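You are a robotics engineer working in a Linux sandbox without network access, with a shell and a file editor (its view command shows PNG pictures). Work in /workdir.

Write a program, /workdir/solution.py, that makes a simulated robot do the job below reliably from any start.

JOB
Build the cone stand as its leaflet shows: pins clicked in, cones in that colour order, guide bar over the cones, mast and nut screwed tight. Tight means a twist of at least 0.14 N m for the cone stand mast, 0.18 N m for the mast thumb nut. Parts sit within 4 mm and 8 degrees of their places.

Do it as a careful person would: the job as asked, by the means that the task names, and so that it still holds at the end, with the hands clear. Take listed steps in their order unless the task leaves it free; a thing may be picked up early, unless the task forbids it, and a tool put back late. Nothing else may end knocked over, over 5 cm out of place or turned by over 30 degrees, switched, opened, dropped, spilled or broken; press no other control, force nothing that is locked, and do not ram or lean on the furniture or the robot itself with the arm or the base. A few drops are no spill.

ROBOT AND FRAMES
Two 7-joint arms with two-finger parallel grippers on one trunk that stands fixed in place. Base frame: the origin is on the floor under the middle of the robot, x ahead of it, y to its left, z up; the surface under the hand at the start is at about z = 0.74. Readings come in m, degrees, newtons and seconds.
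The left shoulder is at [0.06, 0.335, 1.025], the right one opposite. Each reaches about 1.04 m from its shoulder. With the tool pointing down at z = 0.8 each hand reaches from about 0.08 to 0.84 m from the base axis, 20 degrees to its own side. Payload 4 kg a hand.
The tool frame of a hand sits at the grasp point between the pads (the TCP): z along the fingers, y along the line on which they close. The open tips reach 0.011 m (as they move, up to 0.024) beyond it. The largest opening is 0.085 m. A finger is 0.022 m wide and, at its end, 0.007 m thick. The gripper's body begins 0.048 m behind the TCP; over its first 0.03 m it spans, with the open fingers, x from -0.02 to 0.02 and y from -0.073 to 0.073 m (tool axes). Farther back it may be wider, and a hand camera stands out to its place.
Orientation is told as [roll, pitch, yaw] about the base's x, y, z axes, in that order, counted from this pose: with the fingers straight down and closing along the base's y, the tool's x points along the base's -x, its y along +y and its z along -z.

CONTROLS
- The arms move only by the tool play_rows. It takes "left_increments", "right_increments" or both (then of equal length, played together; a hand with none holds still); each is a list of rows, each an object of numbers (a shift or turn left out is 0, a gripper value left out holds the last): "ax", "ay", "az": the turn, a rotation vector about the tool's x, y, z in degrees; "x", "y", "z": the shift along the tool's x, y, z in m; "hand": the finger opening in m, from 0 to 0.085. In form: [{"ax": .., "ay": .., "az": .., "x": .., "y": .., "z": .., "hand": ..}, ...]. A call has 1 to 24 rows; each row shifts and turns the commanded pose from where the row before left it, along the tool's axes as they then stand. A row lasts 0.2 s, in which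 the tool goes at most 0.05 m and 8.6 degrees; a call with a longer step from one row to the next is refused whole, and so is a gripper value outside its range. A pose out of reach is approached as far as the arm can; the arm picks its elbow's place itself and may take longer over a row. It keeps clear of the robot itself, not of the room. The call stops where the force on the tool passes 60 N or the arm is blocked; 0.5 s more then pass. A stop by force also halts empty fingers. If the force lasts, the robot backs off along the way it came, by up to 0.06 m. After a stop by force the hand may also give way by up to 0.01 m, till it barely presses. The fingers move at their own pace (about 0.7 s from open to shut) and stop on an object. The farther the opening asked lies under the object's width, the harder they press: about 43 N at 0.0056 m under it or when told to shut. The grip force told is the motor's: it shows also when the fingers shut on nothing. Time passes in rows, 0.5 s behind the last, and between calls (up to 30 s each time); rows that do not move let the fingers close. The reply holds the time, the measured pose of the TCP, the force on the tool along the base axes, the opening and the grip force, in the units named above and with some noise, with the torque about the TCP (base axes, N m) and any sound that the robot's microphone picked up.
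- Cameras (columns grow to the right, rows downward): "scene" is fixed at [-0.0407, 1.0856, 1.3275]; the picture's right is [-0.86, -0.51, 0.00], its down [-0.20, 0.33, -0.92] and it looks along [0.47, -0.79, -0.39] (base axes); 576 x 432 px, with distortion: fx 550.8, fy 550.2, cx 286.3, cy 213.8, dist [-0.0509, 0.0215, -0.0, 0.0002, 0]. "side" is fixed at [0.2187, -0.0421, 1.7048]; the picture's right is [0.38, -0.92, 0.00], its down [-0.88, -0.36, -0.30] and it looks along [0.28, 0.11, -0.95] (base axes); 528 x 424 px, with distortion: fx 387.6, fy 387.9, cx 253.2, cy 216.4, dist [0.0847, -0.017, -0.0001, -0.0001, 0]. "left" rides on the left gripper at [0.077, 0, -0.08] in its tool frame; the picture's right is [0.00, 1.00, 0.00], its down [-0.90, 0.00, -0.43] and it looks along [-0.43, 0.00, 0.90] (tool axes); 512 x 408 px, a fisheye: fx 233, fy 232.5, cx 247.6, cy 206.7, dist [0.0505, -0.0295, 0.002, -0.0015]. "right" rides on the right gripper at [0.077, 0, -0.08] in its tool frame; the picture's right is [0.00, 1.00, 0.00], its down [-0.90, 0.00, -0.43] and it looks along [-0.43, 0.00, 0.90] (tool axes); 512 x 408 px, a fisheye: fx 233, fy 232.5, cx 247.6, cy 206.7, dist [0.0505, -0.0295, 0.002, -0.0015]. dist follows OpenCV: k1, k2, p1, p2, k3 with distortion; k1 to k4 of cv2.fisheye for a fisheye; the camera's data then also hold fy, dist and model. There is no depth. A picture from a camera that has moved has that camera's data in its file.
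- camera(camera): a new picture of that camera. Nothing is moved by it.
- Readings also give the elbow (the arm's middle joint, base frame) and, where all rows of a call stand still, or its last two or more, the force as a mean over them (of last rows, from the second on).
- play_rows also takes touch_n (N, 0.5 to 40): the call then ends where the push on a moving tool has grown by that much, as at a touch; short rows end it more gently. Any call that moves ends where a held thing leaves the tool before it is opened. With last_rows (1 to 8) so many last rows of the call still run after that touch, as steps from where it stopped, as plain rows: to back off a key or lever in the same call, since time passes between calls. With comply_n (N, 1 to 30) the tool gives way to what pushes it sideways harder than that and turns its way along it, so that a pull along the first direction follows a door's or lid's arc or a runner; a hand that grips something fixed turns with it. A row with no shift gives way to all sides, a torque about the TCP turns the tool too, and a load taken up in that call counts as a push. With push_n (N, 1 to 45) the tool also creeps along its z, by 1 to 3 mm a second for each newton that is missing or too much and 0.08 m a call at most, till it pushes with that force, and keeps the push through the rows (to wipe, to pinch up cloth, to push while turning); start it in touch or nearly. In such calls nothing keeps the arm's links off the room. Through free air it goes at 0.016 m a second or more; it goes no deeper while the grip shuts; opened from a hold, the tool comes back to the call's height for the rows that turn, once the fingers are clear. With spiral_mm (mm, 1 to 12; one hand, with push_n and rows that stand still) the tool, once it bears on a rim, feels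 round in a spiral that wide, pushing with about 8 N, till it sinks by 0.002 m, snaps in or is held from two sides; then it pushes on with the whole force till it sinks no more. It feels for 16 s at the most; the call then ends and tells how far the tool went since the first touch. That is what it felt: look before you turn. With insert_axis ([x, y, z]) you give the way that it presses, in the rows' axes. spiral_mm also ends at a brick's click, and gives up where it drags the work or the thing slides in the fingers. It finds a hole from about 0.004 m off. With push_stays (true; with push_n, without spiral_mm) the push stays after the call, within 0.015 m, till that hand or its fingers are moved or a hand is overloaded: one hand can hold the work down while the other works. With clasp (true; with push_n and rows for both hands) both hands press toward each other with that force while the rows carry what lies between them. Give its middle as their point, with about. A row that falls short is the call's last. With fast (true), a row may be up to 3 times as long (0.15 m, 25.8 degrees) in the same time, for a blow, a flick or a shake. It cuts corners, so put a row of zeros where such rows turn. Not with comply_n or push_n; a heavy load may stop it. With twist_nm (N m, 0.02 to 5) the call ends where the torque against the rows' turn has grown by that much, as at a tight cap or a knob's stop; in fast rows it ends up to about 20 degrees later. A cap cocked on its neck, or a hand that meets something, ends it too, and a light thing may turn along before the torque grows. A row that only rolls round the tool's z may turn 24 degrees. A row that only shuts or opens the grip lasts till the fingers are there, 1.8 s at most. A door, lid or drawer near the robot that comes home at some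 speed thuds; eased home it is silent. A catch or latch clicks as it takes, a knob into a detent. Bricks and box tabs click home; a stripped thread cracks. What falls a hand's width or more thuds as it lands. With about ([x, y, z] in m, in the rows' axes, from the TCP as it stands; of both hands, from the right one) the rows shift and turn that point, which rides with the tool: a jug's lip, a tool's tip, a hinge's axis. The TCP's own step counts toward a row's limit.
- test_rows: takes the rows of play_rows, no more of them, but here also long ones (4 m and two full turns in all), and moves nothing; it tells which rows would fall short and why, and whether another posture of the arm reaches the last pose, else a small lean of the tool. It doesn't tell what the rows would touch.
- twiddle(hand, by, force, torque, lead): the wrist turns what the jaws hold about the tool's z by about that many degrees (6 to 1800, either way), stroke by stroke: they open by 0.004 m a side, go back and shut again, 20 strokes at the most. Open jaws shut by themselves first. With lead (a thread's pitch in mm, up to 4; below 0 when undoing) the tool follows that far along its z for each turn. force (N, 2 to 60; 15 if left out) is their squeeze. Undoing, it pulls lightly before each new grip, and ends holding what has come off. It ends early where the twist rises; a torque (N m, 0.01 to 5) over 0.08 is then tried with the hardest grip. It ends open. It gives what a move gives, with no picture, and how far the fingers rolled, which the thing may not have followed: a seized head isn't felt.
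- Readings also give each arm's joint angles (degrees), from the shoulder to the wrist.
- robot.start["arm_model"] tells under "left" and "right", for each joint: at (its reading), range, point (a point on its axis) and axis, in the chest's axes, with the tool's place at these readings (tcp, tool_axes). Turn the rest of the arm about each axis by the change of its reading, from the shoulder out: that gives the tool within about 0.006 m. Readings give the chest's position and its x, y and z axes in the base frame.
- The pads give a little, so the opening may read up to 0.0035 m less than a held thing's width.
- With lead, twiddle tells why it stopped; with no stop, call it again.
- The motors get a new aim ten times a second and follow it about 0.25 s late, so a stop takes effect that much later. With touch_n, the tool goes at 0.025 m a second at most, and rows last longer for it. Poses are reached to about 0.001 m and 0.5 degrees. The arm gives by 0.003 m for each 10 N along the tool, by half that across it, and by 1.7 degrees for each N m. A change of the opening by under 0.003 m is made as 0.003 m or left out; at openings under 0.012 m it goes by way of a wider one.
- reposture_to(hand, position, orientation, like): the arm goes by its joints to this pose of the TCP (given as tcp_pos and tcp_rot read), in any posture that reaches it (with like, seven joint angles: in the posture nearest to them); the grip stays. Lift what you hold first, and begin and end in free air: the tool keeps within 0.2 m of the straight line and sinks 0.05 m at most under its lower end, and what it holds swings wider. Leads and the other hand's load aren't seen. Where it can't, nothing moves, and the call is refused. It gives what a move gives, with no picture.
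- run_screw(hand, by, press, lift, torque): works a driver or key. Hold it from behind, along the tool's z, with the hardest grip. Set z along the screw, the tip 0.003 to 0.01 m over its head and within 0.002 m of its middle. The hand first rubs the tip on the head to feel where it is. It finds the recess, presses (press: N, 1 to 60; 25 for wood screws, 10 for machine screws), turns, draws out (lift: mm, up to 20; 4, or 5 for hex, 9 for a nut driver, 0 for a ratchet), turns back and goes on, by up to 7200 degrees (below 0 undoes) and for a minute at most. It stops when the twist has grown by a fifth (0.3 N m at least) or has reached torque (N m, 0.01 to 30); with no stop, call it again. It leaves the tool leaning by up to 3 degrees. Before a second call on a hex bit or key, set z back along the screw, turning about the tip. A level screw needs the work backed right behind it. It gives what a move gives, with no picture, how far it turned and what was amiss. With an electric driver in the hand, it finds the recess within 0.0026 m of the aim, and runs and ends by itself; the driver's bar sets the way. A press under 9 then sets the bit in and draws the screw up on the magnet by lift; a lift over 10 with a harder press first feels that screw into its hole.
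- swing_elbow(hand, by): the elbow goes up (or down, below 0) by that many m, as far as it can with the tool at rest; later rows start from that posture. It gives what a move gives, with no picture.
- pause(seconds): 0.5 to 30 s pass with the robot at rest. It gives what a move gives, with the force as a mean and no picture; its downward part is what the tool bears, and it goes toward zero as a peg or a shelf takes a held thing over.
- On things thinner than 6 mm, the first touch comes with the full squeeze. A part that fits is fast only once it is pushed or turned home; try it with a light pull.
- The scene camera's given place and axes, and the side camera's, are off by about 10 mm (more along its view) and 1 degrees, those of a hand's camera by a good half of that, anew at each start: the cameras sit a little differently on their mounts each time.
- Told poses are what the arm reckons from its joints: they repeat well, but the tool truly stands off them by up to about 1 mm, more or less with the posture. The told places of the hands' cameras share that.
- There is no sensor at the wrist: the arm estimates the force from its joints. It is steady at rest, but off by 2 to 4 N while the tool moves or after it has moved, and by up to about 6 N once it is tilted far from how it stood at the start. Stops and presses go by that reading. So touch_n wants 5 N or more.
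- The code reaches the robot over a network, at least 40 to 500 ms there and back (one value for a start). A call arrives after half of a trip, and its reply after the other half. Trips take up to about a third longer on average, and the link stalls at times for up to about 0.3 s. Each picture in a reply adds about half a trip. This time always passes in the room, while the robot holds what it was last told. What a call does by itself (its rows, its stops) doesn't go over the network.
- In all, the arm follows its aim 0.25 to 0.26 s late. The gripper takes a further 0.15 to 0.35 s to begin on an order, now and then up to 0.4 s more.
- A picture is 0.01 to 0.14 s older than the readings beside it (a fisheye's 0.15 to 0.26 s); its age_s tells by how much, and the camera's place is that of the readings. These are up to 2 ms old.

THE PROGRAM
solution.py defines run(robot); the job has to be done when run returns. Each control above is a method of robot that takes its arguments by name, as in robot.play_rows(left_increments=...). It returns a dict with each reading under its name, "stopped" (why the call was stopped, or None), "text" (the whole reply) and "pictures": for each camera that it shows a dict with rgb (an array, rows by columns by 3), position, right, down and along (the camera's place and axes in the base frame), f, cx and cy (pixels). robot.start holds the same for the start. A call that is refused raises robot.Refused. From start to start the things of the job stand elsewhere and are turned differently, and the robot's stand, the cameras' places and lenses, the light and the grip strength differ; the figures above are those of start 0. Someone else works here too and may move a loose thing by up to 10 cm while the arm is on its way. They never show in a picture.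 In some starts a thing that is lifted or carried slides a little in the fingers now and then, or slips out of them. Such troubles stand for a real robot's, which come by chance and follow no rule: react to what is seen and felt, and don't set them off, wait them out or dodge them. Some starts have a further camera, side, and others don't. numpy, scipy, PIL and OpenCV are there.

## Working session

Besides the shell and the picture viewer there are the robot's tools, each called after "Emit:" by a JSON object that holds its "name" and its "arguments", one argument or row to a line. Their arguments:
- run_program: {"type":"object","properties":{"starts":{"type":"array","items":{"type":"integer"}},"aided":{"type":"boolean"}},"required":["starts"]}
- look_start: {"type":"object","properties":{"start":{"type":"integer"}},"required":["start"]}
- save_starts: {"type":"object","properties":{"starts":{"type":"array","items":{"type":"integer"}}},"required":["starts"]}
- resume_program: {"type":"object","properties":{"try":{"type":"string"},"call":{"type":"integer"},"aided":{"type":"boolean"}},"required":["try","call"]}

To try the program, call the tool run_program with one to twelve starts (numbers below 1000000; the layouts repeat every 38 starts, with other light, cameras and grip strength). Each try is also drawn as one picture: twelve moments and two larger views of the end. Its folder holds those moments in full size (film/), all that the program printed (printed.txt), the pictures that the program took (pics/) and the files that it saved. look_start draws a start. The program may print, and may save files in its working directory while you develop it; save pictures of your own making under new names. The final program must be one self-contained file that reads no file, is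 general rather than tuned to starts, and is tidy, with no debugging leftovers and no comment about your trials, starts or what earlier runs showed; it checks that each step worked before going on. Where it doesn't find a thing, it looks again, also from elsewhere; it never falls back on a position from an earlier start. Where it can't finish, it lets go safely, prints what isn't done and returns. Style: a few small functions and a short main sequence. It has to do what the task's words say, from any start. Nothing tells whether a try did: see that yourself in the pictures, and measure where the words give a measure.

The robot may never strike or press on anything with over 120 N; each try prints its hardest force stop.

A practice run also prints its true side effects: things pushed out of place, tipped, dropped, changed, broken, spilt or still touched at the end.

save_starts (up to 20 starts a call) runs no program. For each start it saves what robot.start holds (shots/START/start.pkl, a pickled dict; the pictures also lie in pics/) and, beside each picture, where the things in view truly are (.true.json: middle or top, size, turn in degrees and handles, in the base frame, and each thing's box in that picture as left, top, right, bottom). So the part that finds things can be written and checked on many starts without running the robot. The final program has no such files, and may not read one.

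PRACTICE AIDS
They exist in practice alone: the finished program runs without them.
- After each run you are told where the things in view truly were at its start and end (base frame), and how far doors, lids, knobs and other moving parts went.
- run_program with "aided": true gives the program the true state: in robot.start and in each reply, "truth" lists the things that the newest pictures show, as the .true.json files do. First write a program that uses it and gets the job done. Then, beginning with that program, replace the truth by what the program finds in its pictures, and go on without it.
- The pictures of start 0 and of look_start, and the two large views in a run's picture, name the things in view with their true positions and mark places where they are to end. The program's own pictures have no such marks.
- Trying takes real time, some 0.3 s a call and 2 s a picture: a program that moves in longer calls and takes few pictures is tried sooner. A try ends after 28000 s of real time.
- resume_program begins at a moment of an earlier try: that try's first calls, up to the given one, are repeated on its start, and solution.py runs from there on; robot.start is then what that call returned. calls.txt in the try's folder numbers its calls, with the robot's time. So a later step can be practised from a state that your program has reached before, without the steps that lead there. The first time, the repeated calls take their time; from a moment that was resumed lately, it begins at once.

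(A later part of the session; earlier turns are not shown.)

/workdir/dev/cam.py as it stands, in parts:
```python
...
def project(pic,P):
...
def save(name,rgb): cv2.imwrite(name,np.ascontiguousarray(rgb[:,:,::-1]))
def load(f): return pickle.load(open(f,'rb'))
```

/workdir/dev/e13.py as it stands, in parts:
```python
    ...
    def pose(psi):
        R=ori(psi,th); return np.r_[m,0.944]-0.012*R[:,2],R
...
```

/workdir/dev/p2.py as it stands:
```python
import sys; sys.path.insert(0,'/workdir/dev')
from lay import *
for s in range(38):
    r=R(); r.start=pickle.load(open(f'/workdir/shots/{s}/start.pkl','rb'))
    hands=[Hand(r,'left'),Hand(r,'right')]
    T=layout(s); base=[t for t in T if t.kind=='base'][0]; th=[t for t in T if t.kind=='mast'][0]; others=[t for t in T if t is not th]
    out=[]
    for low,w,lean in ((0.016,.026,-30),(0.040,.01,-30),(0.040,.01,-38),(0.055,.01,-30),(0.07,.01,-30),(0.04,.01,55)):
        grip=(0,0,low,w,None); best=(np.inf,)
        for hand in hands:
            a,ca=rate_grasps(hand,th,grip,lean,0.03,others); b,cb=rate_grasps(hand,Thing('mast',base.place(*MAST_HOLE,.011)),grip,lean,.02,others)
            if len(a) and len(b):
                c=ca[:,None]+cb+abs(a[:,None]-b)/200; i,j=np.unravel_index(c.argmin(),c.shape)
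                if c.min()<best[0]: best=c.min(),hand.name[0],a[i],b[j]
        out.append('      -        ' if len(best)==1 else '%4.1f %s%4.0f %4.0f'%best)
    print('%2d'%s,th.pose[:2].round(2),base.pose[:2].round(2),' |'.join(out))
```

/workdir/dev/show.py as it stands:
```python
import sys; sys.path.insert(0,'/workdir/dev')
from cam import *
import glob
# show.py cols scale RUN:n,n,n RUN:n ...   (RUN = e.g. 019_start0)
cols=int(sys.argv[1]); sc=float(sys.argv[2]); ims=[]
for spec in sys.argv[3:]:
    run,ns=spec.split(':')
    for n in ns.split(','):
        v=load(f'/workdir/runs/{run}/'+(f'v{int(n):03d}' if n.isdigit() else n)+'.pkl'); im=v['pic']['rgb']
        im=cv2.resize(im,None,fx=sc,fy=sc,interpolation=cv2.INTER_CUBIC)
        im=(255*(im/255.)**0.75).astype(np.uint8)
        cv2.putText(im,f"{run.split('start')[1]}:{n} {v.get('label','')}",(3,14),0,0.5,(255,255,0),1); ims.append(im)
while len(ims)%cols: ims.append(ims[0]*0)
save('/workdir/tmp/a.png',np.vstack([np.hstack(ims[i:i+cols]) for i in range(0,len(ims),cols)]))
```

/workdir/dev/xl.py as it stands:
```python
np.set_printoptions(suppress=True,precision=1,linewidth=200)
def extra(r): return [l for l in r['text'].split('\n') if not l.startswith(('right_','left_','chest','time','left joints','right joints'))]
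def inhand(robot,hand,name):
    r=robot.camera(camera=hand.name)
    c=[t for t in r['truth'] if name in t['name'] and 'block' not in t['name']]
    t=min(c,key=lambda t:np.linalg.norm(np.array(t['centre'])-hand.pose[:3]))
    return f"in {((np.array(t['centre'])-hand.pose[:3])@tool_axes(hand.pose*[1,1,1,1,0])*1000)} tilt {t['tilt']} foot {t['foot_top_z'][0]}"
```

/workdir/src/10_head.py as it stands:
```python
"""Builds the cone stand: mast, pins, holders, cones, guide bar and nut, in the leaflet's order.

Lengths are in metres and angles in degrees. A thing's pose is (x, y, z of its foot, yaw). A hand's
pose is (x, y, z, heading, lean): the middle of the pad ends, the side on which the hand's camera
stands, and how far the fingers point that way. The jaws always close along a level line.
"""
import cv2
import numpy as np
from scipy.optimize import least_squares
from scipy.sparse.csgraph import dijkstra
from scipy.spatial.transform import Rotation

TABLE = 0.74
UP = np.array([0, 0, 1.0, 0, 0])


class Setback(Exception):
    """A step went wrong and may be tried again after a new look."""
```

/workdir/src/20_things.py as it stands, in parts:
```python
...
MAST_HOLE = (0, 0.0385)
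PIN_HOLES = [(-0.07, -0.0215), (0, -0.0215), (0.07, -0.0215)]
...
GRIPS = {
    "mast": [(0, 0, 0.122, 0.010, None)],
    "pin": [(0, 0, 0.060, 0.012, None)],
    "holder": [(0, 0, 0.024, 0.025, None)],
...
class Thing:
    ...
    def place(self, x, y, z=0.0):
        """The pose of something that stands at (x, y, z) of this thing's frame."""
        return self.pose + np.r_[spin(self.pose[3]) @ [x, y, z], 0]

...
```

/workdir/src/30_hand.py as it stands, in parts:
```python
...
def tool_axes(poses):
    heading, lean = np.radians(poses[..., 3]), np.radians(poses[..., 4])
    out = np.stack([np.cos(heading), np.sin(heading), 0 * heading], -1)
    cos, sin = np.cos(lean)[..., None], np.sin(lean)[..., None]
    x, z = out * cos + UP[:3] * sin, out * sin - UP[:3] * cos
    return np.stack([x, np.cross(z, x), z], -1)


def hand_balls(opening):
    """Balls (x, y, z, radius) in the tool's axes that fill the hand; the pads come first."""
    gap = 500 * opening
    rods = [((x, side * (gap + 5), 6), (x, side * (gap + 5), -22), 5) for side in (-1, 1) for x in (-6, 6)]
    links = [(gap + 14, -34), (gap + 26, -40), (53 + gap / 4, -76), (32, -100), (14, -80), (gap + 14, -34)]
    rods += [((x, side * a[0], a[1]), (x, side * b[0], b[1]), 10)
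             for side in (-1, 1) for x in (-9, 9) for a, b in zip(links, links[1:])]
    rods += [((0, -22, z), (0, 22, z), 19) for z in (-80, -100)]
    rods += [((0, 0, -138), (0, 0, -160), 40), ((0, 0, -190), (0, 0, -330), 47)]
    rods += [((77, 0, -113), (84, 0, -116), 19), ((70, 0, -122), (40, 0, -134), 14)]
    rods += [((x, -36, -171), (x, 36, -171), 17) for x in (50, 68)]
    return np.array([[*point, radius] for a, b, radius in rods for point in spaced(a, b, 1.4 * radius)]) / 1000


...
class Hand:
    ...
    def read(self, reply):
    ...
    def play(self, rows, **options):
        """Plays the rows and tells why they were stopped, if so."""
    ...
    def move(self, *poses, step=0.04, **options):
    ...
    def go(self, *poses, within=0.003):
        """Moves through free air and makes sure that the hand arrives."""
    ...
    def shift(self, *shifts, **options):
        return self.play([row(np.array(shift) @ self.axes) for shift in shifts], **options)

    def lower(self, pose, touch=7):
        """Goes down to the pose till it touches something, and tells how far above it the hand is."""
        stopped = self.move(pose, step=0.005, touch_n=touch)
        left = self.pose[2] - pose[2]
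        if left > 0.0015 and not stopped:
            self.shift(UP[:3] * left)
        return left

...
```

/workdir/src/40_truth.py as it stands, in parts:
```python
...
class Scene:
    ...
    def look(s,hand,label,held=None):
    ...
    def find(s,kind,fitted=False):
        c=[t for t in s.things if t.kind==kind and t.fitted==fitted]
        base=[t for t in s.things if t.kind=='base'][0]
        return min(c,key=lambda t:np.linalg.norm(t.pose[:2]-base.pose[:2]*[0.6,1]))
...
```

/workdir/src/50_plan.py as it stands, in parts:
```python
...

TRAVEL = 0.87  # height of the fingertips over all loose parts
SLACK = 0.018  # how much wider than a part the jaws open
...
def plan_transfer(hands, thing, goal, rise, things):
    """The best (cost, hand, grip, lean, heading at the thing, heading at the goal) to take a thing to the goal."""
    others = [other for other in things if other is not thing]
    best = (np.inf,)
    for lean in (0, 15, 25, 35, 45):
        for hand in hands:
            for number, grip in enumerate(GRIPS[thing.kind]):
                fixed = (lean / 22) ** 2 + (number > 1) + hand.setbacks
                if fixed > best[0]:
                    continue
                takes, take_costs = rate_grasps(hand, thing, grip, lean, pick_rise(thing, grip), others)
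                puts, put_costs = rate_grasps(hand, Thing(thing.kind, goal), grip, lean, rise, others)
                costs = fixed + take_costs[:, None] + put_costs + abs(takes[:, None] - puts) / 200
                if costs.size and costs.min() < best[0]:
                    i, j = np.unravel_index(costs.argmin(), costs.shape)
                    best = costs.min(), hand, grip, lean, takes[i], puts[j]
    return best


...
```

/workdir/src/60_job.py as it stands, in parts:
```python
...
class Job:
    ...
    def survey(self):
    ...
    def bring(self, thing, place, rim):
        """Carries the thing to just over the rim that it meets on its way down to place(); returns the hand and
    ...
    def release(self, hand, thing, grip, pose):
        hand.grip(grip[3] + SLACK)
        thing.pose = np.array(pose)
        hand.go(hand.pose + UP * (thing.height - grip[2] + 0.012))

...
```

```bash
cd /workdir; python - <<'E'
s=open('src/50_plan.py').read()
s=s.replace("for lean in (0, 15, 25, 35, 45):\n        for hand in hands:","for lean in LEANS.get(thing.kind, (0, 15, 25, 35, 45)):\n        for hand in hands:")
s=s.replace("TRAVEL = 0.87","LEANS = {'mast': (-30, -38)}\nTRAVEL = 0.87")
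open('src/50_plan.py','w').write(s)
s=open('src/20_things.py').read()
s=s.replace('"mast": [(0, 0, 0.122, 0.010, None)]','"mast": [(0, 0, 0.040, 0.010, None)]').replace('"pin": [(0, 0, 0.060, 0.012, None)]','"pin": [(0, 0, 0.032, 0.012, None)]')
open('src/20_things.py','w').write(s)
E
cat > dev/x2.py <<'E'
def trial(robot,h,name,rim,offs):
    p0=h.pose.copy(); print(name,p0*1000, inhand(robot,h,name))
    for off in offs:
        p=p0+np.r_[np.array(off)/1000,0,0,0]
        h.go(p,within=0.0006)
        left=h.lower(p-UP*0.014); t=h.reply['time']
        print(off,'touch',(h.pose-p0)[:3]*1000,end=' ')
        if left>0.008:
            h.play([{}]*2,push_n=8,spiral_mm=5,insert_axis=list(-h.axes[2]))
            print('spiral',(h.pose-p0)[:3]*1000,h.force,round(h.reply['time']-t),[e[:60] for e in extra(h.reply)[1:]],end=' ')
        if 'snap' in h.reply['text']: print('SNAP'); return
        h.shift([0,0,0.005],[0,0,0.005]); h.go(h.pose*(1-UP)+p0*UP); h.shift([0,0,0])
        print(inhand(robot,h,name))
def run(robot):
    job=Job(robot); job.survey(); base=job.scene.find('base')
    OFF=[(0,0),(1.5,0),(0,1.5),(-2,-1),(2.5,-2.5),(-1,3),(0,0)]
    thing=job.scene.find('mast'); h,grip,seated=job.bring(thing,lambda:base.place(*MAST_HOLE,0.011),0.005)
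    h.go(seated+UP*0.009,within=0.0005); job.scene.look(h,'insert',True)
    trial(robot,h,'mast',0.005,OFF)
    h.lower(h.pose-UP*0.014); h.play([{}]*2,push_n=8,spiral_mm=5,insert_axis=list(-h.axes[2])); job.scene.look(h,'in',True)
    if h.pose[2]>seated[2]+0.002: return
    job.release(h,thing,grip,base.place(*MAST_HOLE,0.011)); thing.fitted=True; job.scene.look(h,'fitted mast')
    thing=job.scene.find('pin'); h,grip,seated=job.bring(thing,lambda:base.place(*PIN_HOLES[0],0.0125),0.0035)
    h.go(seated+UP*0.0075,within=0.0005); job.scene.look(h,'insert',True)
    trial(robot,h,'pin',0.005,OFF)
E
cat src/10_head.py src/20_things.py src/30_hand.py src/40_truth.py src/50_plan.py src/60_job.py dev/xl.py dev/x2.py > solution.py
```

```text
(no output)
```

Emit:
{"name": "run_program", "arguments": {
  "starts": [28,11],
  "aided": true
}}

```text
start 28: the program crashed; ended at 51 s after 29 calls; force stops 0; side effects: cones mast is still touched; picture: runs/025_start28/film.png
truly, at the start (base frame, m): cone stand base middle [0.731, 0.104, 0.748], turned 88.0 degrees; cone holder middle [0.52, -0.18, 0.762], turned 84.0 degrees; hemming thread cone middle [0.681, -0.206, 0.789], turned 36.0 degrees; cone holder middle [0.766, -0.217, 0.762], turned -93.0 degrees; hemming thread cone middle [0.523, -0.317, 0.789], turned 61.0 degrees; cone holder middle [0.738, -0.313, 0.762], turned -87.0 degrees; hemming thread cone middle [0.834, -0.315, 0.789], turned -132.0 degrees; thread guide bar middle [0.502, 0.088, 0.746], turned 49.0 degrees; cone stand mast middle [0.77, -0.048, 0.869], turned -86.0 degrees; spool pin middle [0.625, -0.057, 0.796], turned -86.0 degrees; spool pin middle [0.67, -0.054, 0.796], turned -86.0 degrees; spool pin middle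 [0.715, -0.051, 0.796], turned -86.0 degrees; mast thumb nut middle [0.595, -0.158, 0.747], turned -119.0 degrees; pin block middle [0.7, -0.052, 0.753], turned -86.0 degrees; quilt block frame middle [0.645, 0.335, 0.749], turned -90.0 degrees; cone stand leaflet middle [0.925, -0.031, 0.873], turned -91.0 degrees
truly, at the end (base frame, m): cone stand base middle [0.731, 0.104, 0.748], turned 88.0 degrees; cone holder middle [0.52, -0.18, 0.762], turned 84.0 degrees; hemming thread cone middle [0.681, -0.206, 0.789], turned 36.0 degrees; cone holder middle [0.766, -0.217, 0.762], turned -93.0 degrees; hemming thread cone middle [0.523, -0.317, 0.789], turned 61.0 degrees; cone holder middle [0.738, -0.313, 0.762], turned -87.0 degrees; hemming thread cone middle [0.834, -0.315, 0.789], turned -132.0 degrees; thread guide bar middle [0.502, 0.088, 0.746], turned 49.0 degrees; cone stand mast middle [0.771, -0.048, 0.869], turned -86.0 degrees; spool pin middle [0.625, -0.057, 0.796], turned -86.0 degrees; spool pin middle [0.67, -0.054, 0.796], turned -86.0 degrees; spool pin middle [0.715, -0.051, 0.796], turned -86.0 degrees; mast thumb nut middle [0.595, -0.158, 0.747], turned -119.0 degrees; pin block middle [0.7, -0.052, 0.753], turned -86.0 degrees; cone stand leaflet middle [0.925, -0.031, 0.873], turned -91.0 degrees; square patch middle [0.545, 0.485, 0.753], turned -90.0 degrees
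Traceback (most recent call last):
  File "solution.py", line 700, in run
    thing=job.scene.find('mast'); h,grip,seated=job.bring(thing,lambda:base.place(*MAST_HOLE,0.011),0.005)
                                                ~~~~~~~~~^^^^^^^^^^^^^^^^^^^^^^^^^^^^^^^^^^^^^^^^^^^^^^^^^
  File "solution.py", line 484, in bring
    self.pick(hand, thing, grip, lean, take)
    ~~~~~~~~~^^^^^^^^^^^^^^^^^^^^^^^^^^^^^^^
  File "solution.py", line 457, in pick
    raise Setback(f"the fingers met something at the {thing.kind}")
<run_path>.Setback: the fingers met something at the mast

start 11: the program crashed; ended at 50 s after 28 calls; force stops 0; side effects: cones mast is still touched; picture: runs/025_start11/film.png
truly, at the start (base frame, m): cone stand base middle [0.729, 0.221, 0.748], turned -82.0 degrees; cone holder middle [0.442, 0.26, 0.762], turned 58.0 degrees; hemming thread cone middle [0.645, -0.045, 0.789], turned 69.0 degrees; cone holder middle [0.674, -0.186, 0.762], turned -5.0 degrees; hemming thread cone middle [0.898, -0.156, 0.789], turned 175.0 degrees; cone holder middle [0.439, 0.024, 0.762], turned -22.0 degrees; hemming thread cone middle [0.405, 0.104, 0.789], turned 93.0 degrees; thread guide bar middle [0.565, 0.26, 0.746], turned 87.0 degrees; cone stand mast middle [0.749, 0.05, 0.869], turned -87.0 degrees; spool pin middle [0.604, 0.041, 0.796], turned -87.0 degrees; spool pin middle [0.649, 0.044, 0.796], turned -87.0 degrees; spool pin middle [0.694, 0.047, 0.796], turned -87.0 degrees; mast thumb nut middle [0.739, -0.097, 0.747], turned 81.0 degrees; pin block middle [0.679, 0.046, 0.753], turned -87.0 degrees; quilt block frame middle [0.645, 0.485, 0.749], turned -90.0 degrees
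truly, at the end (base frame, m): cone stand base middle [0.729, 0.221, 0.748], turned -82.0 degrees; cone holder middle [0.442, 0.26, 0.762], turned 58.0 degrees; hemming thread cone middle [0.645, -0.045, 0.789], turned 69.0 degrees; cone holder middle [0.674, -0.186, 0.762], turned -5.0 degrees; hemming thread cone middle [0.898, -0.156, 0.789], turned 175.0 degrees; cone holder middle [0.439, 0.024, 0.762], turned -22.0 degrees; hemming thread cone middle [0.405, 0.104, 0.789], turned 93.0 degrees; thread guide bar middle [0.565, 0.26, 0.746], turned 87.0 degrees; cone stand mast middle [0.75, 0.05, 0.869], turned -87.0 degrees; spool pin middle [0.604, 0.041, 0.796], turned -87.0 degrees; spool pin middle [0.649, 0.044, 0.796], turned -87.0 degrees; spool pin middle [0.694, 0.047, 0.796], turned -87.0 degrees; mast thumb nut middle [0.739, -0.097, 0.747], turned 81.0 degrees; pin block middle [0.679, 0.046, 0.753], turned -87.0 degrees; cone stand leaflet middle [0.927, 0.108, 0.873], turned -89.0 degrees
Traceback (most recent call last):
  File "solution.py", line 700, in run
    thing=job.scene.find('mast'); h,grip,seated=job.bring(thing,lambda:base.place(*MAST_HOLE,0.011),0.005)
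                                                ~~~~~~~~~^^^^^^^^^^^^^^^^^^^^^^^^^^^^^^^^^^^^^^^^^^^^^^^^^
  File "solution.py", line 484, in bring
    self.pick(hand, thing, grip, lean, take)
    ~~~~~~~~~^^^^^^^^^^^^^^^^^^^^^^^^^^^^^^^
  File "solution.py", line 457, in pick
    raise Setback(f"the fingers met something at the {thing.kind}")
<run_path>.Setback: the fingers met something at the mast
```

```bash
cd /workdir; tail -n +2 runs/025_start28/log.txt | cut -c1-200; tail -5 runs/025_start28/calls.txt; ls runs/025_start28/film; python dev/show.py 2 1.2 025_start28:8,9 025_start11:8,9
```

```text
[31] plan mast 4.2 right (0, 0, 0.04, 0.01, None) -30 180.0 160.0
25 42.0 s play_rows
26 42.8 s play_rows
27 43.0 s camera
28 48.6 s play_rows
29 51.4 s play_rows
00_0s.png
01_6s.png
02_6s.png
03_12s.png
04_19s.png
05_26s.png
06_26s.png
07_31s.png
08_39s.png
09_49s.png
10_49s.png
11_51s.png
```

View /workdir/runs/025_start28/film.png

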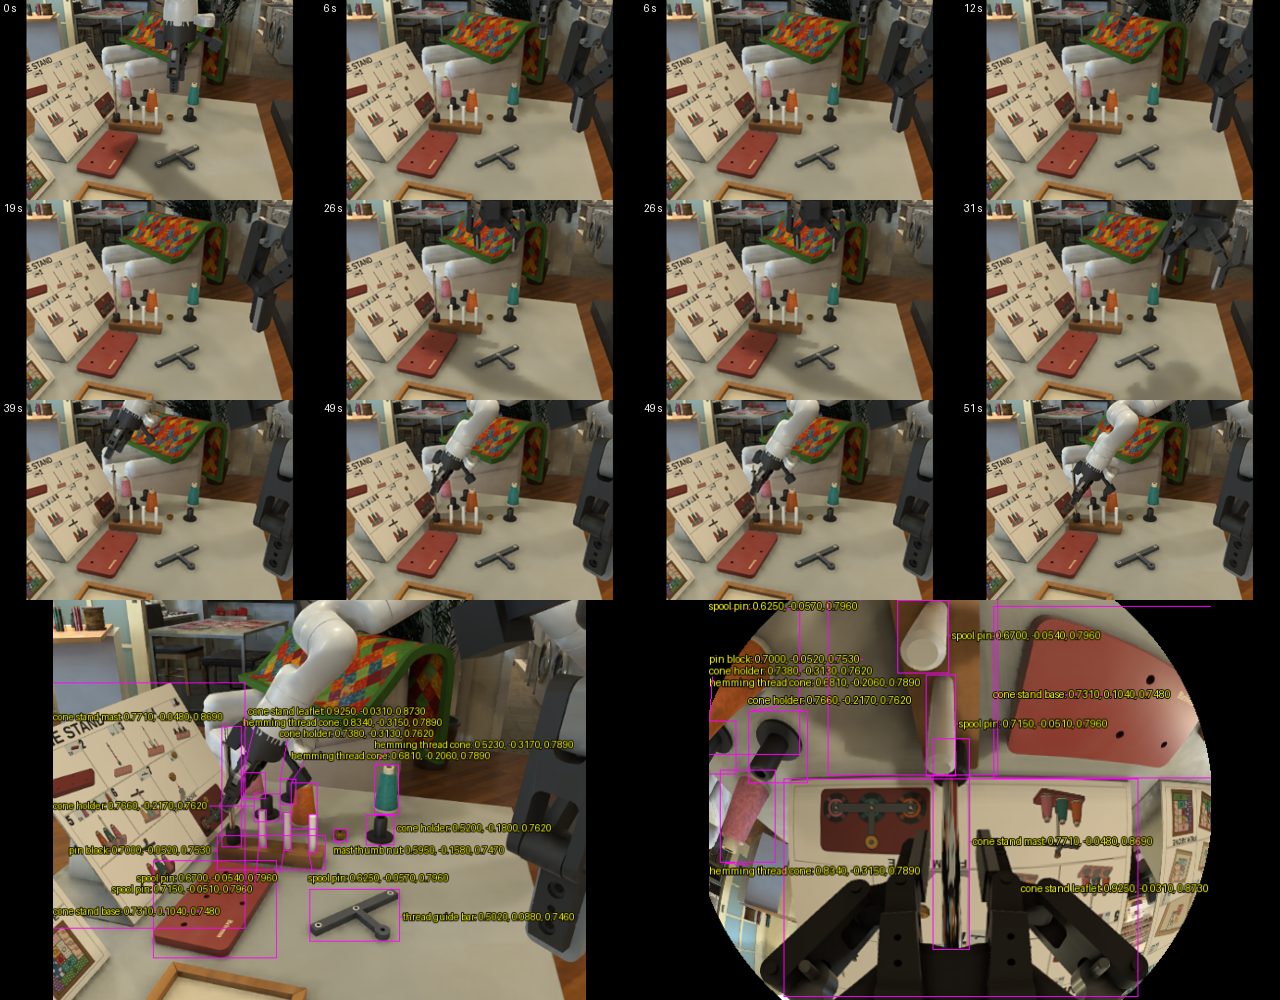

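```bash
cd /workdir; cat > dev/x1.py <<'E'
import pickle
def run(robot):
    h=Hand(robot,'right'); p0=h.pose.copy(); print(p0*1000,h.opening)
    for i in range(20):
        st=h.move(p0-UP*0.01*(i+1),step=0.005); print(round(h.pose[2]*1000),h.force,np.array(h.reply['right_torque']).round(2).tolist(),inhand(robot,h,'mast') if i>12 else '')
        if abs(h.force).max()>14: break
    for c in ('scene','left'): pickle.dump(dict(pic=robot.camera(camera=c)['pictures'][c]),open(c+'.pkl','wb'))
E
cat src/10_head.py src/20_things.py src/30_hand.py dev/xl.py dev/x1.py > solution.py
```

```text
(no output)
```

Emit:
{"name": "resume_program", "arguments": {
  "try": "025_start28",
  "call": 26,
  "aided": true
}}

```text
start 28: the program ran to its end; ended at 64 s after 23 calls; force stops 0; side effects: cones mast is still touched; picture: runs/026_start28/film.png
truly, at the start (base frame, m): cone stand base middle [0.731, 0.104, 0.748], turned 88.0 degrees; cone holder middle [0.52, -0.18, 0.762], turned 84.0 degrees; hemming thread cone middle [0.681, -0.206, 0.789], turned 36.0 degrees; cone holder middle [0.766, -0.217, 0.762], turned -93.0 degrees; hemming thread cone middle [0.523, -0.317, 0.789], turned 61.0 degrees; cone holder middle [0.738, -0.313, 0.762], turned -87.0 degrees; hemming thread cone middle [0.834, -0.315, 0.789], turned -132.0 degrees; thread guide bar middle [0.502, 0.088, 0.746], turned 49.0 degrees; cone stand mast middle [0.77, -0.048, 0.869], turned -86.0 degrees; spool pin middle [0.625, -0.057, 0.796], turned -86.0 degrees; spool pin middle [0.67, -0.054, 0.796], turned -86.0 degrees; spool pin middle [0.715, -0.051, 0.796], turned -86.0 degrees; mast thumb nut middle [0.595, -0.158, 0.747], turned -119.0 degrees; pin block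 middle [0.7, -0.052, 0.753], turned -86.0 degrees; quilt block frame middle [0.645, 0.335, 0.749], turned -90.0 degrees; cone stand leaflet middle [0.925, -0.031, 0.873], turned -91.0 degrees
truly, at the end (base frame, m): cone stand base middle [0.731, 0.104, 0.748], turned 88.0 degrees; cone holder middle [0.52, -0.18, 0.762], turned 84.0 degrees; hemming thread cone middle [0.681, -0.206, 0.789], turned 36.0 degrees; cone holder middle [0.766, -0.217, 0.762], turned -93.0 degrees; hemming thread cone middle [0.523, -0.317, 0.789], turned 61.0 degrees; cone holder middle [0.738, -0.313, 0.762], turned -87.0 degrees; hemming thread cone middle [0.834, -0.315, 0.789], turned -132.0 degrees; thread guide bar middle [0.502, 0.088, 0.746], turned 49.0 degrees; cone stand mast middle [0.771, -0.047, 0.869], turned -86.0 degrees; spool pin middle [0.625, -0.057, 0.796], turned -86.0 degrees; spool pin middle [0.67, -0.054, 0.796], turned -86.0 degrees; spool pin middle [0.715, -0.051, 0.796], turned -86.0 degrees; mast thumb nut middle [0.595, -0.158, 0.747], turned -119.0 degrees; pin block middle [0.7, -0.052, 0.753], turned -86.0 degrees; cone stand leaflet middle [0.925, -0.031, 0.873], turned -91.0 degrees; square patch middle [0.545, 0.485, 0.753], turned -90.0 degrees
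[   770.     -47.2   1005.4 179600.  -30300. ] 0.0281
996 [0.9 0.8 2.3] [-0.06, 0.4, 0.07] 
986 [0.6 0.9 1.3] [-0.03, 0.09, 0.15] 
975 [0.9 1.3 1.7] [-0.15, 0.23, 0.1] 
966 [0.1 2.5 1.4] [-0.25, 0.24, -0.12] 
955 [0.4 1.  1.9] [-0.1, 0.36, 0.1] 
945 [-0.4  1.3  1.2] [-0.09, 0.12, 0.05] 
936 [-1.6  1.5  1.6] [-0.1, -0.03, 0.12] 
924 [-2.2  0.1  2.1] [0.03, -0.14, 0.13] 
916 [-1.3 -0.4  0.9] [0.21, -0.12, 0.07] 
905 [ 0.1 -0.3  2.5] [0.23, 0.2, 0.2] 
896 [ 0.7 -1.9  2.3] [0.27, 0.27, 0.22] 
886 [ 0.9 -1.3  1.7] [0.3, 0.23, 0.26] 
876 [ 0.1 -0.3  2.2] [0.15, 0.08, 0.16] 
865 [-1.   0.1  1.5] [0.12, 0.06, 0.0] in [ 0.4 -0.5 -3.6] tilt 0 foot 0.756
855 [ 0.2 -0.4  2.3] [0.31, 0.08, -0.01] in [ -0.5  -0.8 -13.7] tilt 0 foot 0.756
850 [ 0.5 -0.6  7. ] [0.27, 0.12, 0.11] in [  0.4  -0.9 -18.6] tilt 0 foot 0.756
851 [-1.6 -1.9 21.1] [0.27, -0.05, 0.21] in [  2.2  -2.1 -18.3] tilt 1 foot 0.756
```

```bash
cd /workdir; cat src/10_head.py src/20_things.py src/30_hand.py > /tmp/m.py; python - <<'E'
import sys; sys.path[:0]=['/workdir/dev','/tmp']
from cam import *; from m import *
pic=load('runs/026_start28/scene.pkl')['pic']; im=pic['rgb']
pose=np.array([0.770,-0.0475,0.851,179.6,-30.3])
c=project(pic,pose[:3]+[0,0,0.08]); x0,y0=(c-[60,70]).astype(int); S=6
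im=cv2.resize(im[y0:y0+130,x0:x0+150],None,fx=S,fy=S,interpolation=cv2.INTER_CUBIC); im=(255*(im/255.)**0.6).astype(np.uint8); im2=im.copy()
b=hand_balls(0.028); P=pose[:3]+b[:,:3]@tool_axes(pose).T
for p,r in zip(P,b[:,3]):
    u=(project(pic,p)-[x0,y0]+.5)*S; cv2.circle(im2,tuple(u.astype(int)),int(r/np.linalg.norm(p-pic['position'])*pic['f']*S),(0,255,0),1)
save('tmp/a.png',np.hstack([im,im2]))
E
```

```text
(no output)
```

View /workdir/tmp/a.png

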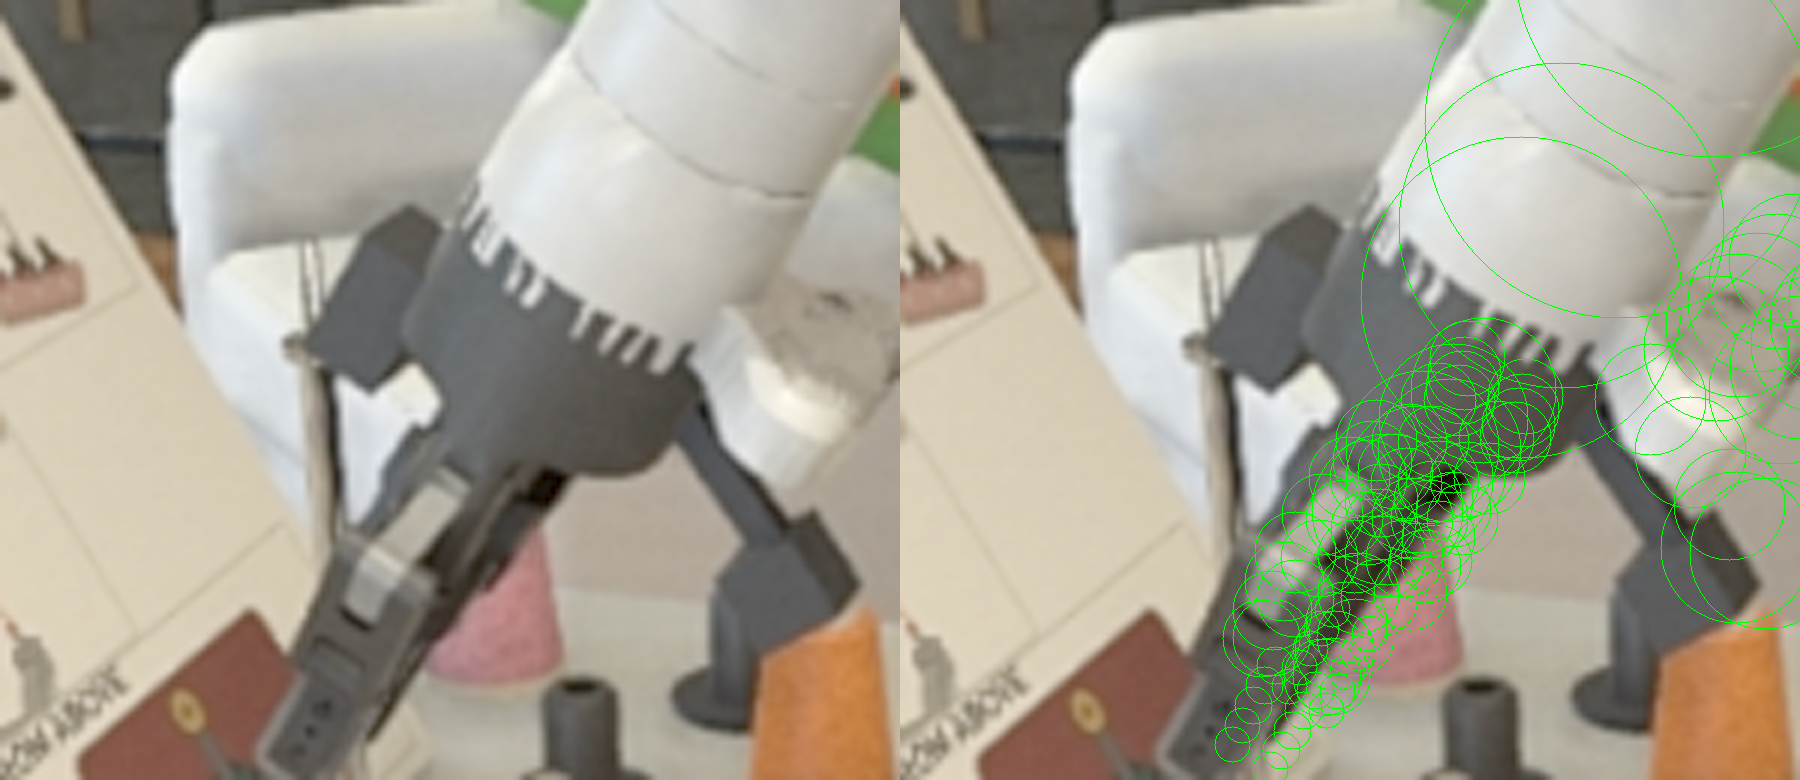

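```bash
cd /workdir; python - <<'E'
s=open('src/30_hand.py').read()
s=s.replace("rods += [((0, 0, -138), (0, 0, -160), 40), ((0, 0, -190), (0, 0, -330), 47)]","rods += [((0, 0, -130), (0, 0, -160), 41), ((0, 0, -190), (0, 0, -330), 47)]\n    rods += [((-52, -8, z), (-52, 8, z), 17) for z in (-124, -146)]")
open('src/30_hand.py','w').write(s)
s=open('src/50_plan.py').read()
s=s.replace("(-30, -38)","(-40,)").replace("fixed = (lean / 22) ** 2 + (number > 1)","fixed = (lean / 22) ** 2 + (number > 1) + 3 * number * (thing.kind == 'mast')")
open('src/50_plan.py','w').write(s)
s=open('src/20_things.py').read()
s=s.replace('"mast": [(0, 0, 0.040, 0.010, None)]','"mast": [(0, 0, 0.040, 0.010, None), (0, 0, 0.055, 0.010, None)]')
open('src/20_things.py','w').write(s)
E
cat src/10_head.py src/20_things.py src/30_hand.py src/40_truth.py src/50_plan.py src/60_job.py dev/xl.py dev/x2.py > solution.py
sed -i 's/((0.016,.026,-30).*55)):/((0.040,.01,-40),(0.048,.01,-40),(0.055,.01,-40),(0.04,.01,55)):/; s/rate_grasps(hand,th,grip,lean,0.03,others)/rate_grasps(hand,th,grip,lean,pick_rise(th,grip),others)/' dev/p2.py; python dev/p2.py | awk 'NR%2==0 || /-  /'
```

```text
 1 [0.7 0. ] [0.7 0.2]  0.5 l  80   80 | 0.3 l  80   80 | 0.3 l  80   80 | 0.1 l-100 -100
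 3 [ 0.7 -0.1] [0.6 0.1]  2.9 l  90   80 | 1.3 l  90   80 | 0.5 l  90   80 | 1.8 l -90  -90
 5 [ 0.7 -0. ] [0.6 0.2]  0.7 l  80   80 | 0.3 l  80   80 | 0.4 l  80   80 | 0.1 l-100 -100
 7 [ 0.7 -0. ] [0.6 0.2]  0.7 l  80   80 | 0.3 l  80   80 | 0.4 l  80   80 | 0.2 l-100 -100
 9 [0.7 0.1] [0.6 0.2]  2.8 l  90   90 | 1.2 l  90   90 | 0.4 l  90   90 | 1.8 l -90  -90
11 [0.8 0.1] [0.7 0.2]  5.1 l 100  100 | 2.4 l 100  100 | 1.1 l 100  100 | 0.7 l -90  -80
13 [0.7 0.1] [0.7 0.2]  0.5 l  80   80 | 0.3 l  80   80 | 0.3 l  80   80 | 0.2 l-100 -100
15 [ 0.8 -0.1] [0.7 0.1]       -         | 5.4 r 160  150 | 2.9 r 160  150 |      -        
17 [0.7 0. ] [0.7 0.2]  3.0 l  90  100 | 1.3 l  90  100 | 0.4 l  90   90 | 1.2 l -90  -70
19 [ 0.7 -0.1] [0.7 0.1]  1.8 r -80  -90 | 0.8 r -80  -90 | 0.5 l  90   90 | 0.8 l -90  -70
21 [ 0.7 -0. ] [0.6 0.1]  1.2 r -80  -80 | 0.5 r -80  -80 | 0.5 r -80  -80 | 0.1 r 100  100
23 [ 0.7 -0. ] [0.7 0.1]  0.6 r -80  -90 | 0.6 r -80  -90 | 0.4 l  80   80 | 0.2 r 100   80
25 [0.7 0.1] [0.7 0.3]  1.4 l  80   80 | 0.5 l  80   80 | 0.3 l  80   80 | 0.3 l-100 -100
27 [ 0.7 -0.1] [0.7 0.1]  3.5 r -90  -90 | 1.6 r -90  -90 | 0.6 r -90  -90 | 1.1 l -90  -80
29 [0.7 0. ] [0.7 0.2]  2.3 l  90   90 | 1.0 l  90   90 | 0.4 l  90   90 | 0.9 l -90  -90
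31 [0.7 0. ] [0.6 0.2]  1.0 l  80   80 | 0.4 l  80   80 | 0.3 l  80   80 | 0.1 r 100  100
33 [0.5 0.1] [ 0.5 -0. ]  1.7 l  90   40 | 0.9 l  90   40 | 0.6 l  90   50 | 3.7 r  90   90
35 [0.7 0. ] [0.7 0.2]  4.5 l 100   90 | 2.1 l 100   90 | 0.9 l 100   90 | 0.4 l -90  -90
37 [0.7 0. ] [0.7 0.2]  3.0 l  80   80 | 1.2 l  80   80 | 0.3 l  80   80 | 1.3 l-100 -100
```

Emit:
{"name": "run_program", "arguments": {
  "starts": [28,11],
  "aided": true
}}

```text
start 28: the program ran to its end; ended at 306 s after 189 calls; force stops 0; side effects: cones pin0 is still touched; picture: runs/027_start28/film.png
truly, at the start (base frame, m): cone stand base middle [0.731, 0.104, 0.748], turned 88.0 degrees; cone holder middle [0.52, -0.18, 0.762], turned 84.0 degrees; hemming thread cone middle [0.681, -0.206, 0.789], turned 36.0 degrees; cone holder middle [0.766, -0.217, 0.762], turned -93.0 degrees; hemming thread cone middle [0.523, -0.317, 0.789], turned 61.0 degrees; cone holder middle [0.738, -0.313, 0.762], turned -87.0 degrees; hemming thread cone middle [0.834, -0.315, 0.789], turned -132.0 degrees; thread guide bar middle [0.502, 0.088, 0.746], turned 49.0 degrees; cone stand mast middle [0.77, -0.048, 0.869], turned -86.0 degrees; spool pin middle [0.625, -0.057, 0.796], turned -86.0 degrees; spool pin middle [0.67, -0.054, 0.796], turned -86.0 degrees; spool pin middle [0.715, -0.051, 0.796], turned -86.0 degrees; mast thumb nut middle [0.595, -0.158, 0.747], turned -119.0 degrees; pin block middle [0.7, -0.052, 0.753], turned -86.0 degrees; quilt block frame middle [0.645, 0.335, 0.749], turned -90.0 degrees; cone stand leaflet middle [0.925, -0.031, 0.873], turned -91.0 degrees
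truly, at the end (base frame, m): cone stand base middle [0.728, 0.103, 0.748], turned 88.0 degrees; cone holder middle [0.52, -0.18, 0.762], turned 84.0 degrees; hemming thread cone middle [0.681, -0.206, 0.789], turned 36.0 degrees; cone holder middle [0.766, -0.217, 0.762], turned -93.0 degrees; hemming thread cone middle [0.523, -0.317, 0.789], turned 61.0 degrees; cone holder middle [0.738, -0.313, 0.762], turned -87.0 degrees; hemming thread cone middle [0.834, -0.315, 0.789], turned -132.0 degrees; thread guide bar middle [0.502, 0.088, 0.746], turned 49.0 degrees; cone stand mast middle [0.691, 0.105, 0.864], turned -105.0 degrees; spool pin middle [0.75, 0.035, 0.802], turned -68.0 degrees; spool pin middle [0.67, -0.054, 0.796], turned -86.0 degrees; spool pin middle [0.715, -0.051, 0.796], turned -86.0 degrees; mast thumb nut middle [0.595, -0.158, 0.747], turned -119.0 degrees; pin block middle [0.7, -0.052, 0.753], turned -86.0 degrees; cone stand leaflet middle [0.925, -0.031, 0.873], turned -91.0 degrees; quilt block frame middle [0.645, 0.335, 0.749], turned -90.0 degrees
mast [   692.5902    105.1288    830.721  150035.5876 -40100.043 ] in [  0.9465   0.46   -42.279 ] tilt 0 foot 0.76
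(0, 0) touch [ 0.6995 -0.3221 -9.5594] in [  0.5056  -0.0668 -43.0519] tilt 0 foot 0.761
(1.5, 0) touch [ 0.8594 -0.393  -9.4594] in [  0.1012   0.8512 -43.3924] tilt 1 foot 0.76
(0, 1.5) touch [ 0.0447  1.7814 -4.7594] spiral [ 0.3717 -0.7064 -9.6865] [1.  1.  2.4] 8 ['stopped in row 2 (right hand): it sank and bears again, or i'] in [  0.3863   0.5601 -42.8655] tilt 0 foot 0.759
(-2, -1) touch [-2.0754 -0.8572 -4.8   ] spiral [ 0.2209 -0.5277 -9.873 ] [0.2 0.2 2.8] 6 ['stopped in row 2 (right hand): it sank and bears again, or i'] in [  0.9884  -0.1113 -43.552 ] tilt 0 foot 0.761
(2.5, -2.5) touch [ 2.1209 -3.1277 -5.173 ] spiral [-0.1683 -0.4725 -9.9458] [-0.9 -1.   4. ] 8 ['stopped in row 2 (right hand): it sank and bears again, or i'] in [  0.106    0.3226 -42.9249] tilt 0 foot 0.759
(-1, 3) touch [-0.6682  3.323  -4.9865] spiral [ -0.3725  -0.4798 -10.0457] [-0.9 -2.   0.3] 11 ['stopped in row 2 (right hand): it sank and bears again, or i'] in [ -0.4427   0.4449 -42.9382] tilt 0 foot 0.759
(0, 0) touch [ -0.4828  -0.5701 -10.2   ] in [  0.1187   0.7412 -43.4461] tilt 0 foot 0.761
pin [  750.3082    33.7933   805.7143 39973.9495 15100.0219] in [ 0.5391 -1.1227  6.7143] tilt 0 foot 0.759
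(0, 0) touch [ 0.7518  0.2891 -4.4943] spiral [  1.4108  -1.1889 -10.4961] [5.1 5.2 6.5] 17 [] in [ 1.0523 -0.8702  5.4001] tilt 5 foot 0.762
(1.5, 0) touch [ 1.1845 -0.613  -4.5054] spiral [  0.9281  -0.2949 -10.8316] [-4.5 -3.2  9.5] 17 [] in [ 0.8747 -0.6088  5.0707] tilt 3 foot 0.763
(0, 1.5) touch [-0.1015  1.3332 -5.1945] spiral [  1.3906  -2.827  -10.8983] [5.1 7.9 8.4] 17 [] in [ 0.7478 -0.7532  3.9491] tilt 7 foot 0.76
(-2, -1) touch [-3.119  -1.7088 -5.9054] spiral [ -0.4334  -2.8652 -11.8013] [ 3.7 -0.2  8. ] 17 [] in [ 0.5375 -1.1898  3.0943] tilt 3 foot 0.761
(2.5, -2.5) touch [ 3.2962 -2.8011 -6.0833] in [ 0.9141 -0.6819  3.2199] tilt 2 foot 0.761
(-1, 3) touch [-0.7401  3.8229 -6.0834] in [ 0.5536 -1.3684  3.3035] tilt 1 foot 0.761
(0, 0) touch [-0.1544  0.202  -6.2108] in [ 0.6553 -1.0225  3.2035] tilt 1 foot 0.762

start 11: the program ran to its end; ended at 363 s after 206 calls; force stops 0; side effects: cones pin0 is still touched; picture: runs/027_start11/film.png
truly, at the start (base frame, m): cone stand base middle [0.729, 0.221, 0.748], turned -82.0 degrees; cone holder middle [0.442, 0.26, 0.762], turned 58.0 degrees; hemming thread cone middle [0.645, -0.045, 0.789], turned 69.0 degrees; cone holder middle [0.674, -0.186, 0.762], turned -5.0 degrees; hemming thread cone middle [0.898, -0.156, 0.789], turned 175.0 degrees; cone holder middle [0.439, 0.024, 0.762], turned -22.0 degrees; hemming thread cone middle [0.405, 0.104, 0.789], turned 93.0 degrees; thread guide bar middle [0.565, 0.26, 0.746], turned 87.0 degrees; cone stand mast middle [0.749, 0.05, 0.869], turned -87.0 degrees; spool pin middle [0.604, 0.041, 0.796], turned -87.0 degrees; spool pin middle [0.649, 0.044, 0.796], turned -87.0 degrees; spool pin middle [0.694,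 0.047, 0.796], turned -87.0 degrees; mast thumb nut middle [0.739, -0.097, 0.747], turned 81.0 degrees; pin block middle [0.679, 0.046, 0.753], turned -87.0 degrees; quilt block frame middle [0.645, 0.485, 0.749], turned -90.0 degrees
truly, at the end (base frame, m): cone stand base middle [0.724, 0.217, 0.748], turned -78.0 degrees; cone holder middle [0.442, 0.26, 0.762], turned 58.0 degrees; hemming thread cone middle [0.645, -0.045, 0.789], turned 69.0 degrees; cone holder middle [0.674, -0.186, 0.762], turned -5.0 degrees; hemming thread cone middle [0.898, -0.156, 0.789], turned 175.0 degrees; cone holder middle [0.439, 0.024, 0.762], turned -22.0 degrees; hemming thread cone middle [0.405, 0.104, 0.789], turned 93.0 degrees; thread guide bar middle [0.565, 0.26, 0.746], turned 87.0 degrees; cone stand mast middle [0.761, 0.225, 0.864], turned -80.0 degrees; spool pin middle [0.691, 0.294, 0.801], turned -82.0 degrees; spool pin middle [0.649, 0.044, 0.796], turned -87.0 degrees; spool pin middle [0.694, 0.047, 0.796], turned -87.0 degrees; mast thumb nut middle [0.739, -0.097, 0.747], turned 81.0 degrees; quilt block frame middle [0.645, 0.485, 0.749], turned -90.0 degrees; pin block middle [0.679, 0.046, 0.753], turned -87.0 degrees; cone stand leaflet middle [0.927, 0.108, 0.873], turned -89.0 degrees
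mast [   766.8437    226.1719    830.5345 100170.9082 -40200.1721] in [ -0.3734   1.1078 -42.4655] tilt 0 foot 0.76
(0, 0) touch [-0.8219 -0.0042 -9.0997] in [ -0.2582   0.9293 -42.6788] tilt 0 foot 0.759
(1.5, 0) touch [ 1.9928 -0.0689 -4.2268] spiral [-0.8473 -0.0083 -9.2999] [ 1.6 -1.   0.1] 10 ['stopped in row 2 (left hand): it sank and bears again, or is'] in [ -0.0673   0.6219 -43.0653] tilt 0 foot 0.759
(0, 1.5) touch [-0.3707  1.9039 -4.1133] spiral [-0.9613 -0.0269 -9.3998] [ 0.8 -0.7 -1.1] 10 ['stopped in row 2 (left hand): it sank and bears again, or is'] in [ -0.7985   0.7321 -42.479 ] tilt 0 foot 0.759
(-2, -1) touch [-1.3765 -0.212  -9.2865] in [ -0.3859   0.9877 -42.7925] tilt 0 foot 0.76
(2.5, -2.5) touch [ 2.0471 -2.1754 -4.3134] spiral [-1.1766  0.675  -9.691 ] [ 1.5 -1.2 -1.9] 6 ['stopped in row 2 (left hand): it sank and bears again, or is'] in [ -1.2214   0.3415 -42.9565] tilt 0 foot 0.759
(-1, 3) touch [-0.7365  3.144  -4.727 ] spiral [-1.1395  0.311  -9.8   ] [ 2.1 -0.3 -0.2] 5 ['stopped in row 2 (left hand): it sank and bears again, or is'] in [ -0.3508   0.3161 -43.8656] tilt 1 foot 0.76
(0, 0) touch [ 0.0146  0.2027 -5.0001] spiral [ -1.1405   0.312  -10.1319] [ 0.2  0.  -1.5] 9 ['stopped in row 2 (left hand): it sank and bears again, or is'] in [ -1.5324   0.4751 -43.2248] tilt 0 foot 0.76
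pin [  697.8463   287.7249   802.6001 20099.3019  -200.0012] in [ 0.2389 -0.2055  3.6001] tilt 0 foot 0.759
(0, 0) touch [-0.3     0.1999 -3.6   ] spiral [ 0.5684 -1.7799 -9.0973] [1.1 4.3 7.4] 17 [] in [ 0.7707 -0.5063  2.9027] tilt 2 foot 0.76
(1.5, 0) touch [ 1.6823 -0.0734 -3.8998] spiral [-1.1476 -3.0095 -9.2978] [3.2 6.  8.5] 17 [] in [ 0.3924 -0.7974  2.2005] tilt 0 foot 0.759
(0, 1.5) touch [ 0.0609  1.3554 -4.1001] spiral [ 0.2325 -9.6963 -4.1999] [3.  0.9 5.3] 12 [] in [-0.0558 -0.6664  2.2   ] tilt 1 foot 0.761
(-2, -1) touch [-1.7463 -1.1249 -4.1001] spiral [-7.0371 -4.5823 -9.3931] [8.4 9.3 4. ] 17 [] in [ 0.0959 -0.8361  1.8007] tilt 5 foot 0.76
(2.5, -2.5) touch [ 2.6875 -2.5273 -4.4   ] spiral [-2.3344  0.023  -4.6992] [-0.8 -4.3  7.6] 17 [] in [-0.2982 -0.275   2.0001] tilt 1 foot 0.761
(-1, 3) touch [-0.5709  3.4212 -4.7   ] spiral [-5.5422  5.8427 -4.8994] [-1.  -3.3  7.7] 17 [] in [-0.1166 -1.0382  1.6001] tilt 0 foot 0.761
(0, 0) touch [-0.1144 -0.3607 -5.1998] spiral [-5.0643  2.7017 -5.2999] [-1.1 -3.5  8. ] 17 [] in [-0.4121 -0.7605  1.9001] tilt 0 foot 0.761
```

```bash
cd /workdir; python dev/show.py 4 0.9 020_start15:0,1,2,3,4,5,6,7,8,9,10,11
```

```text
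(no output)
```

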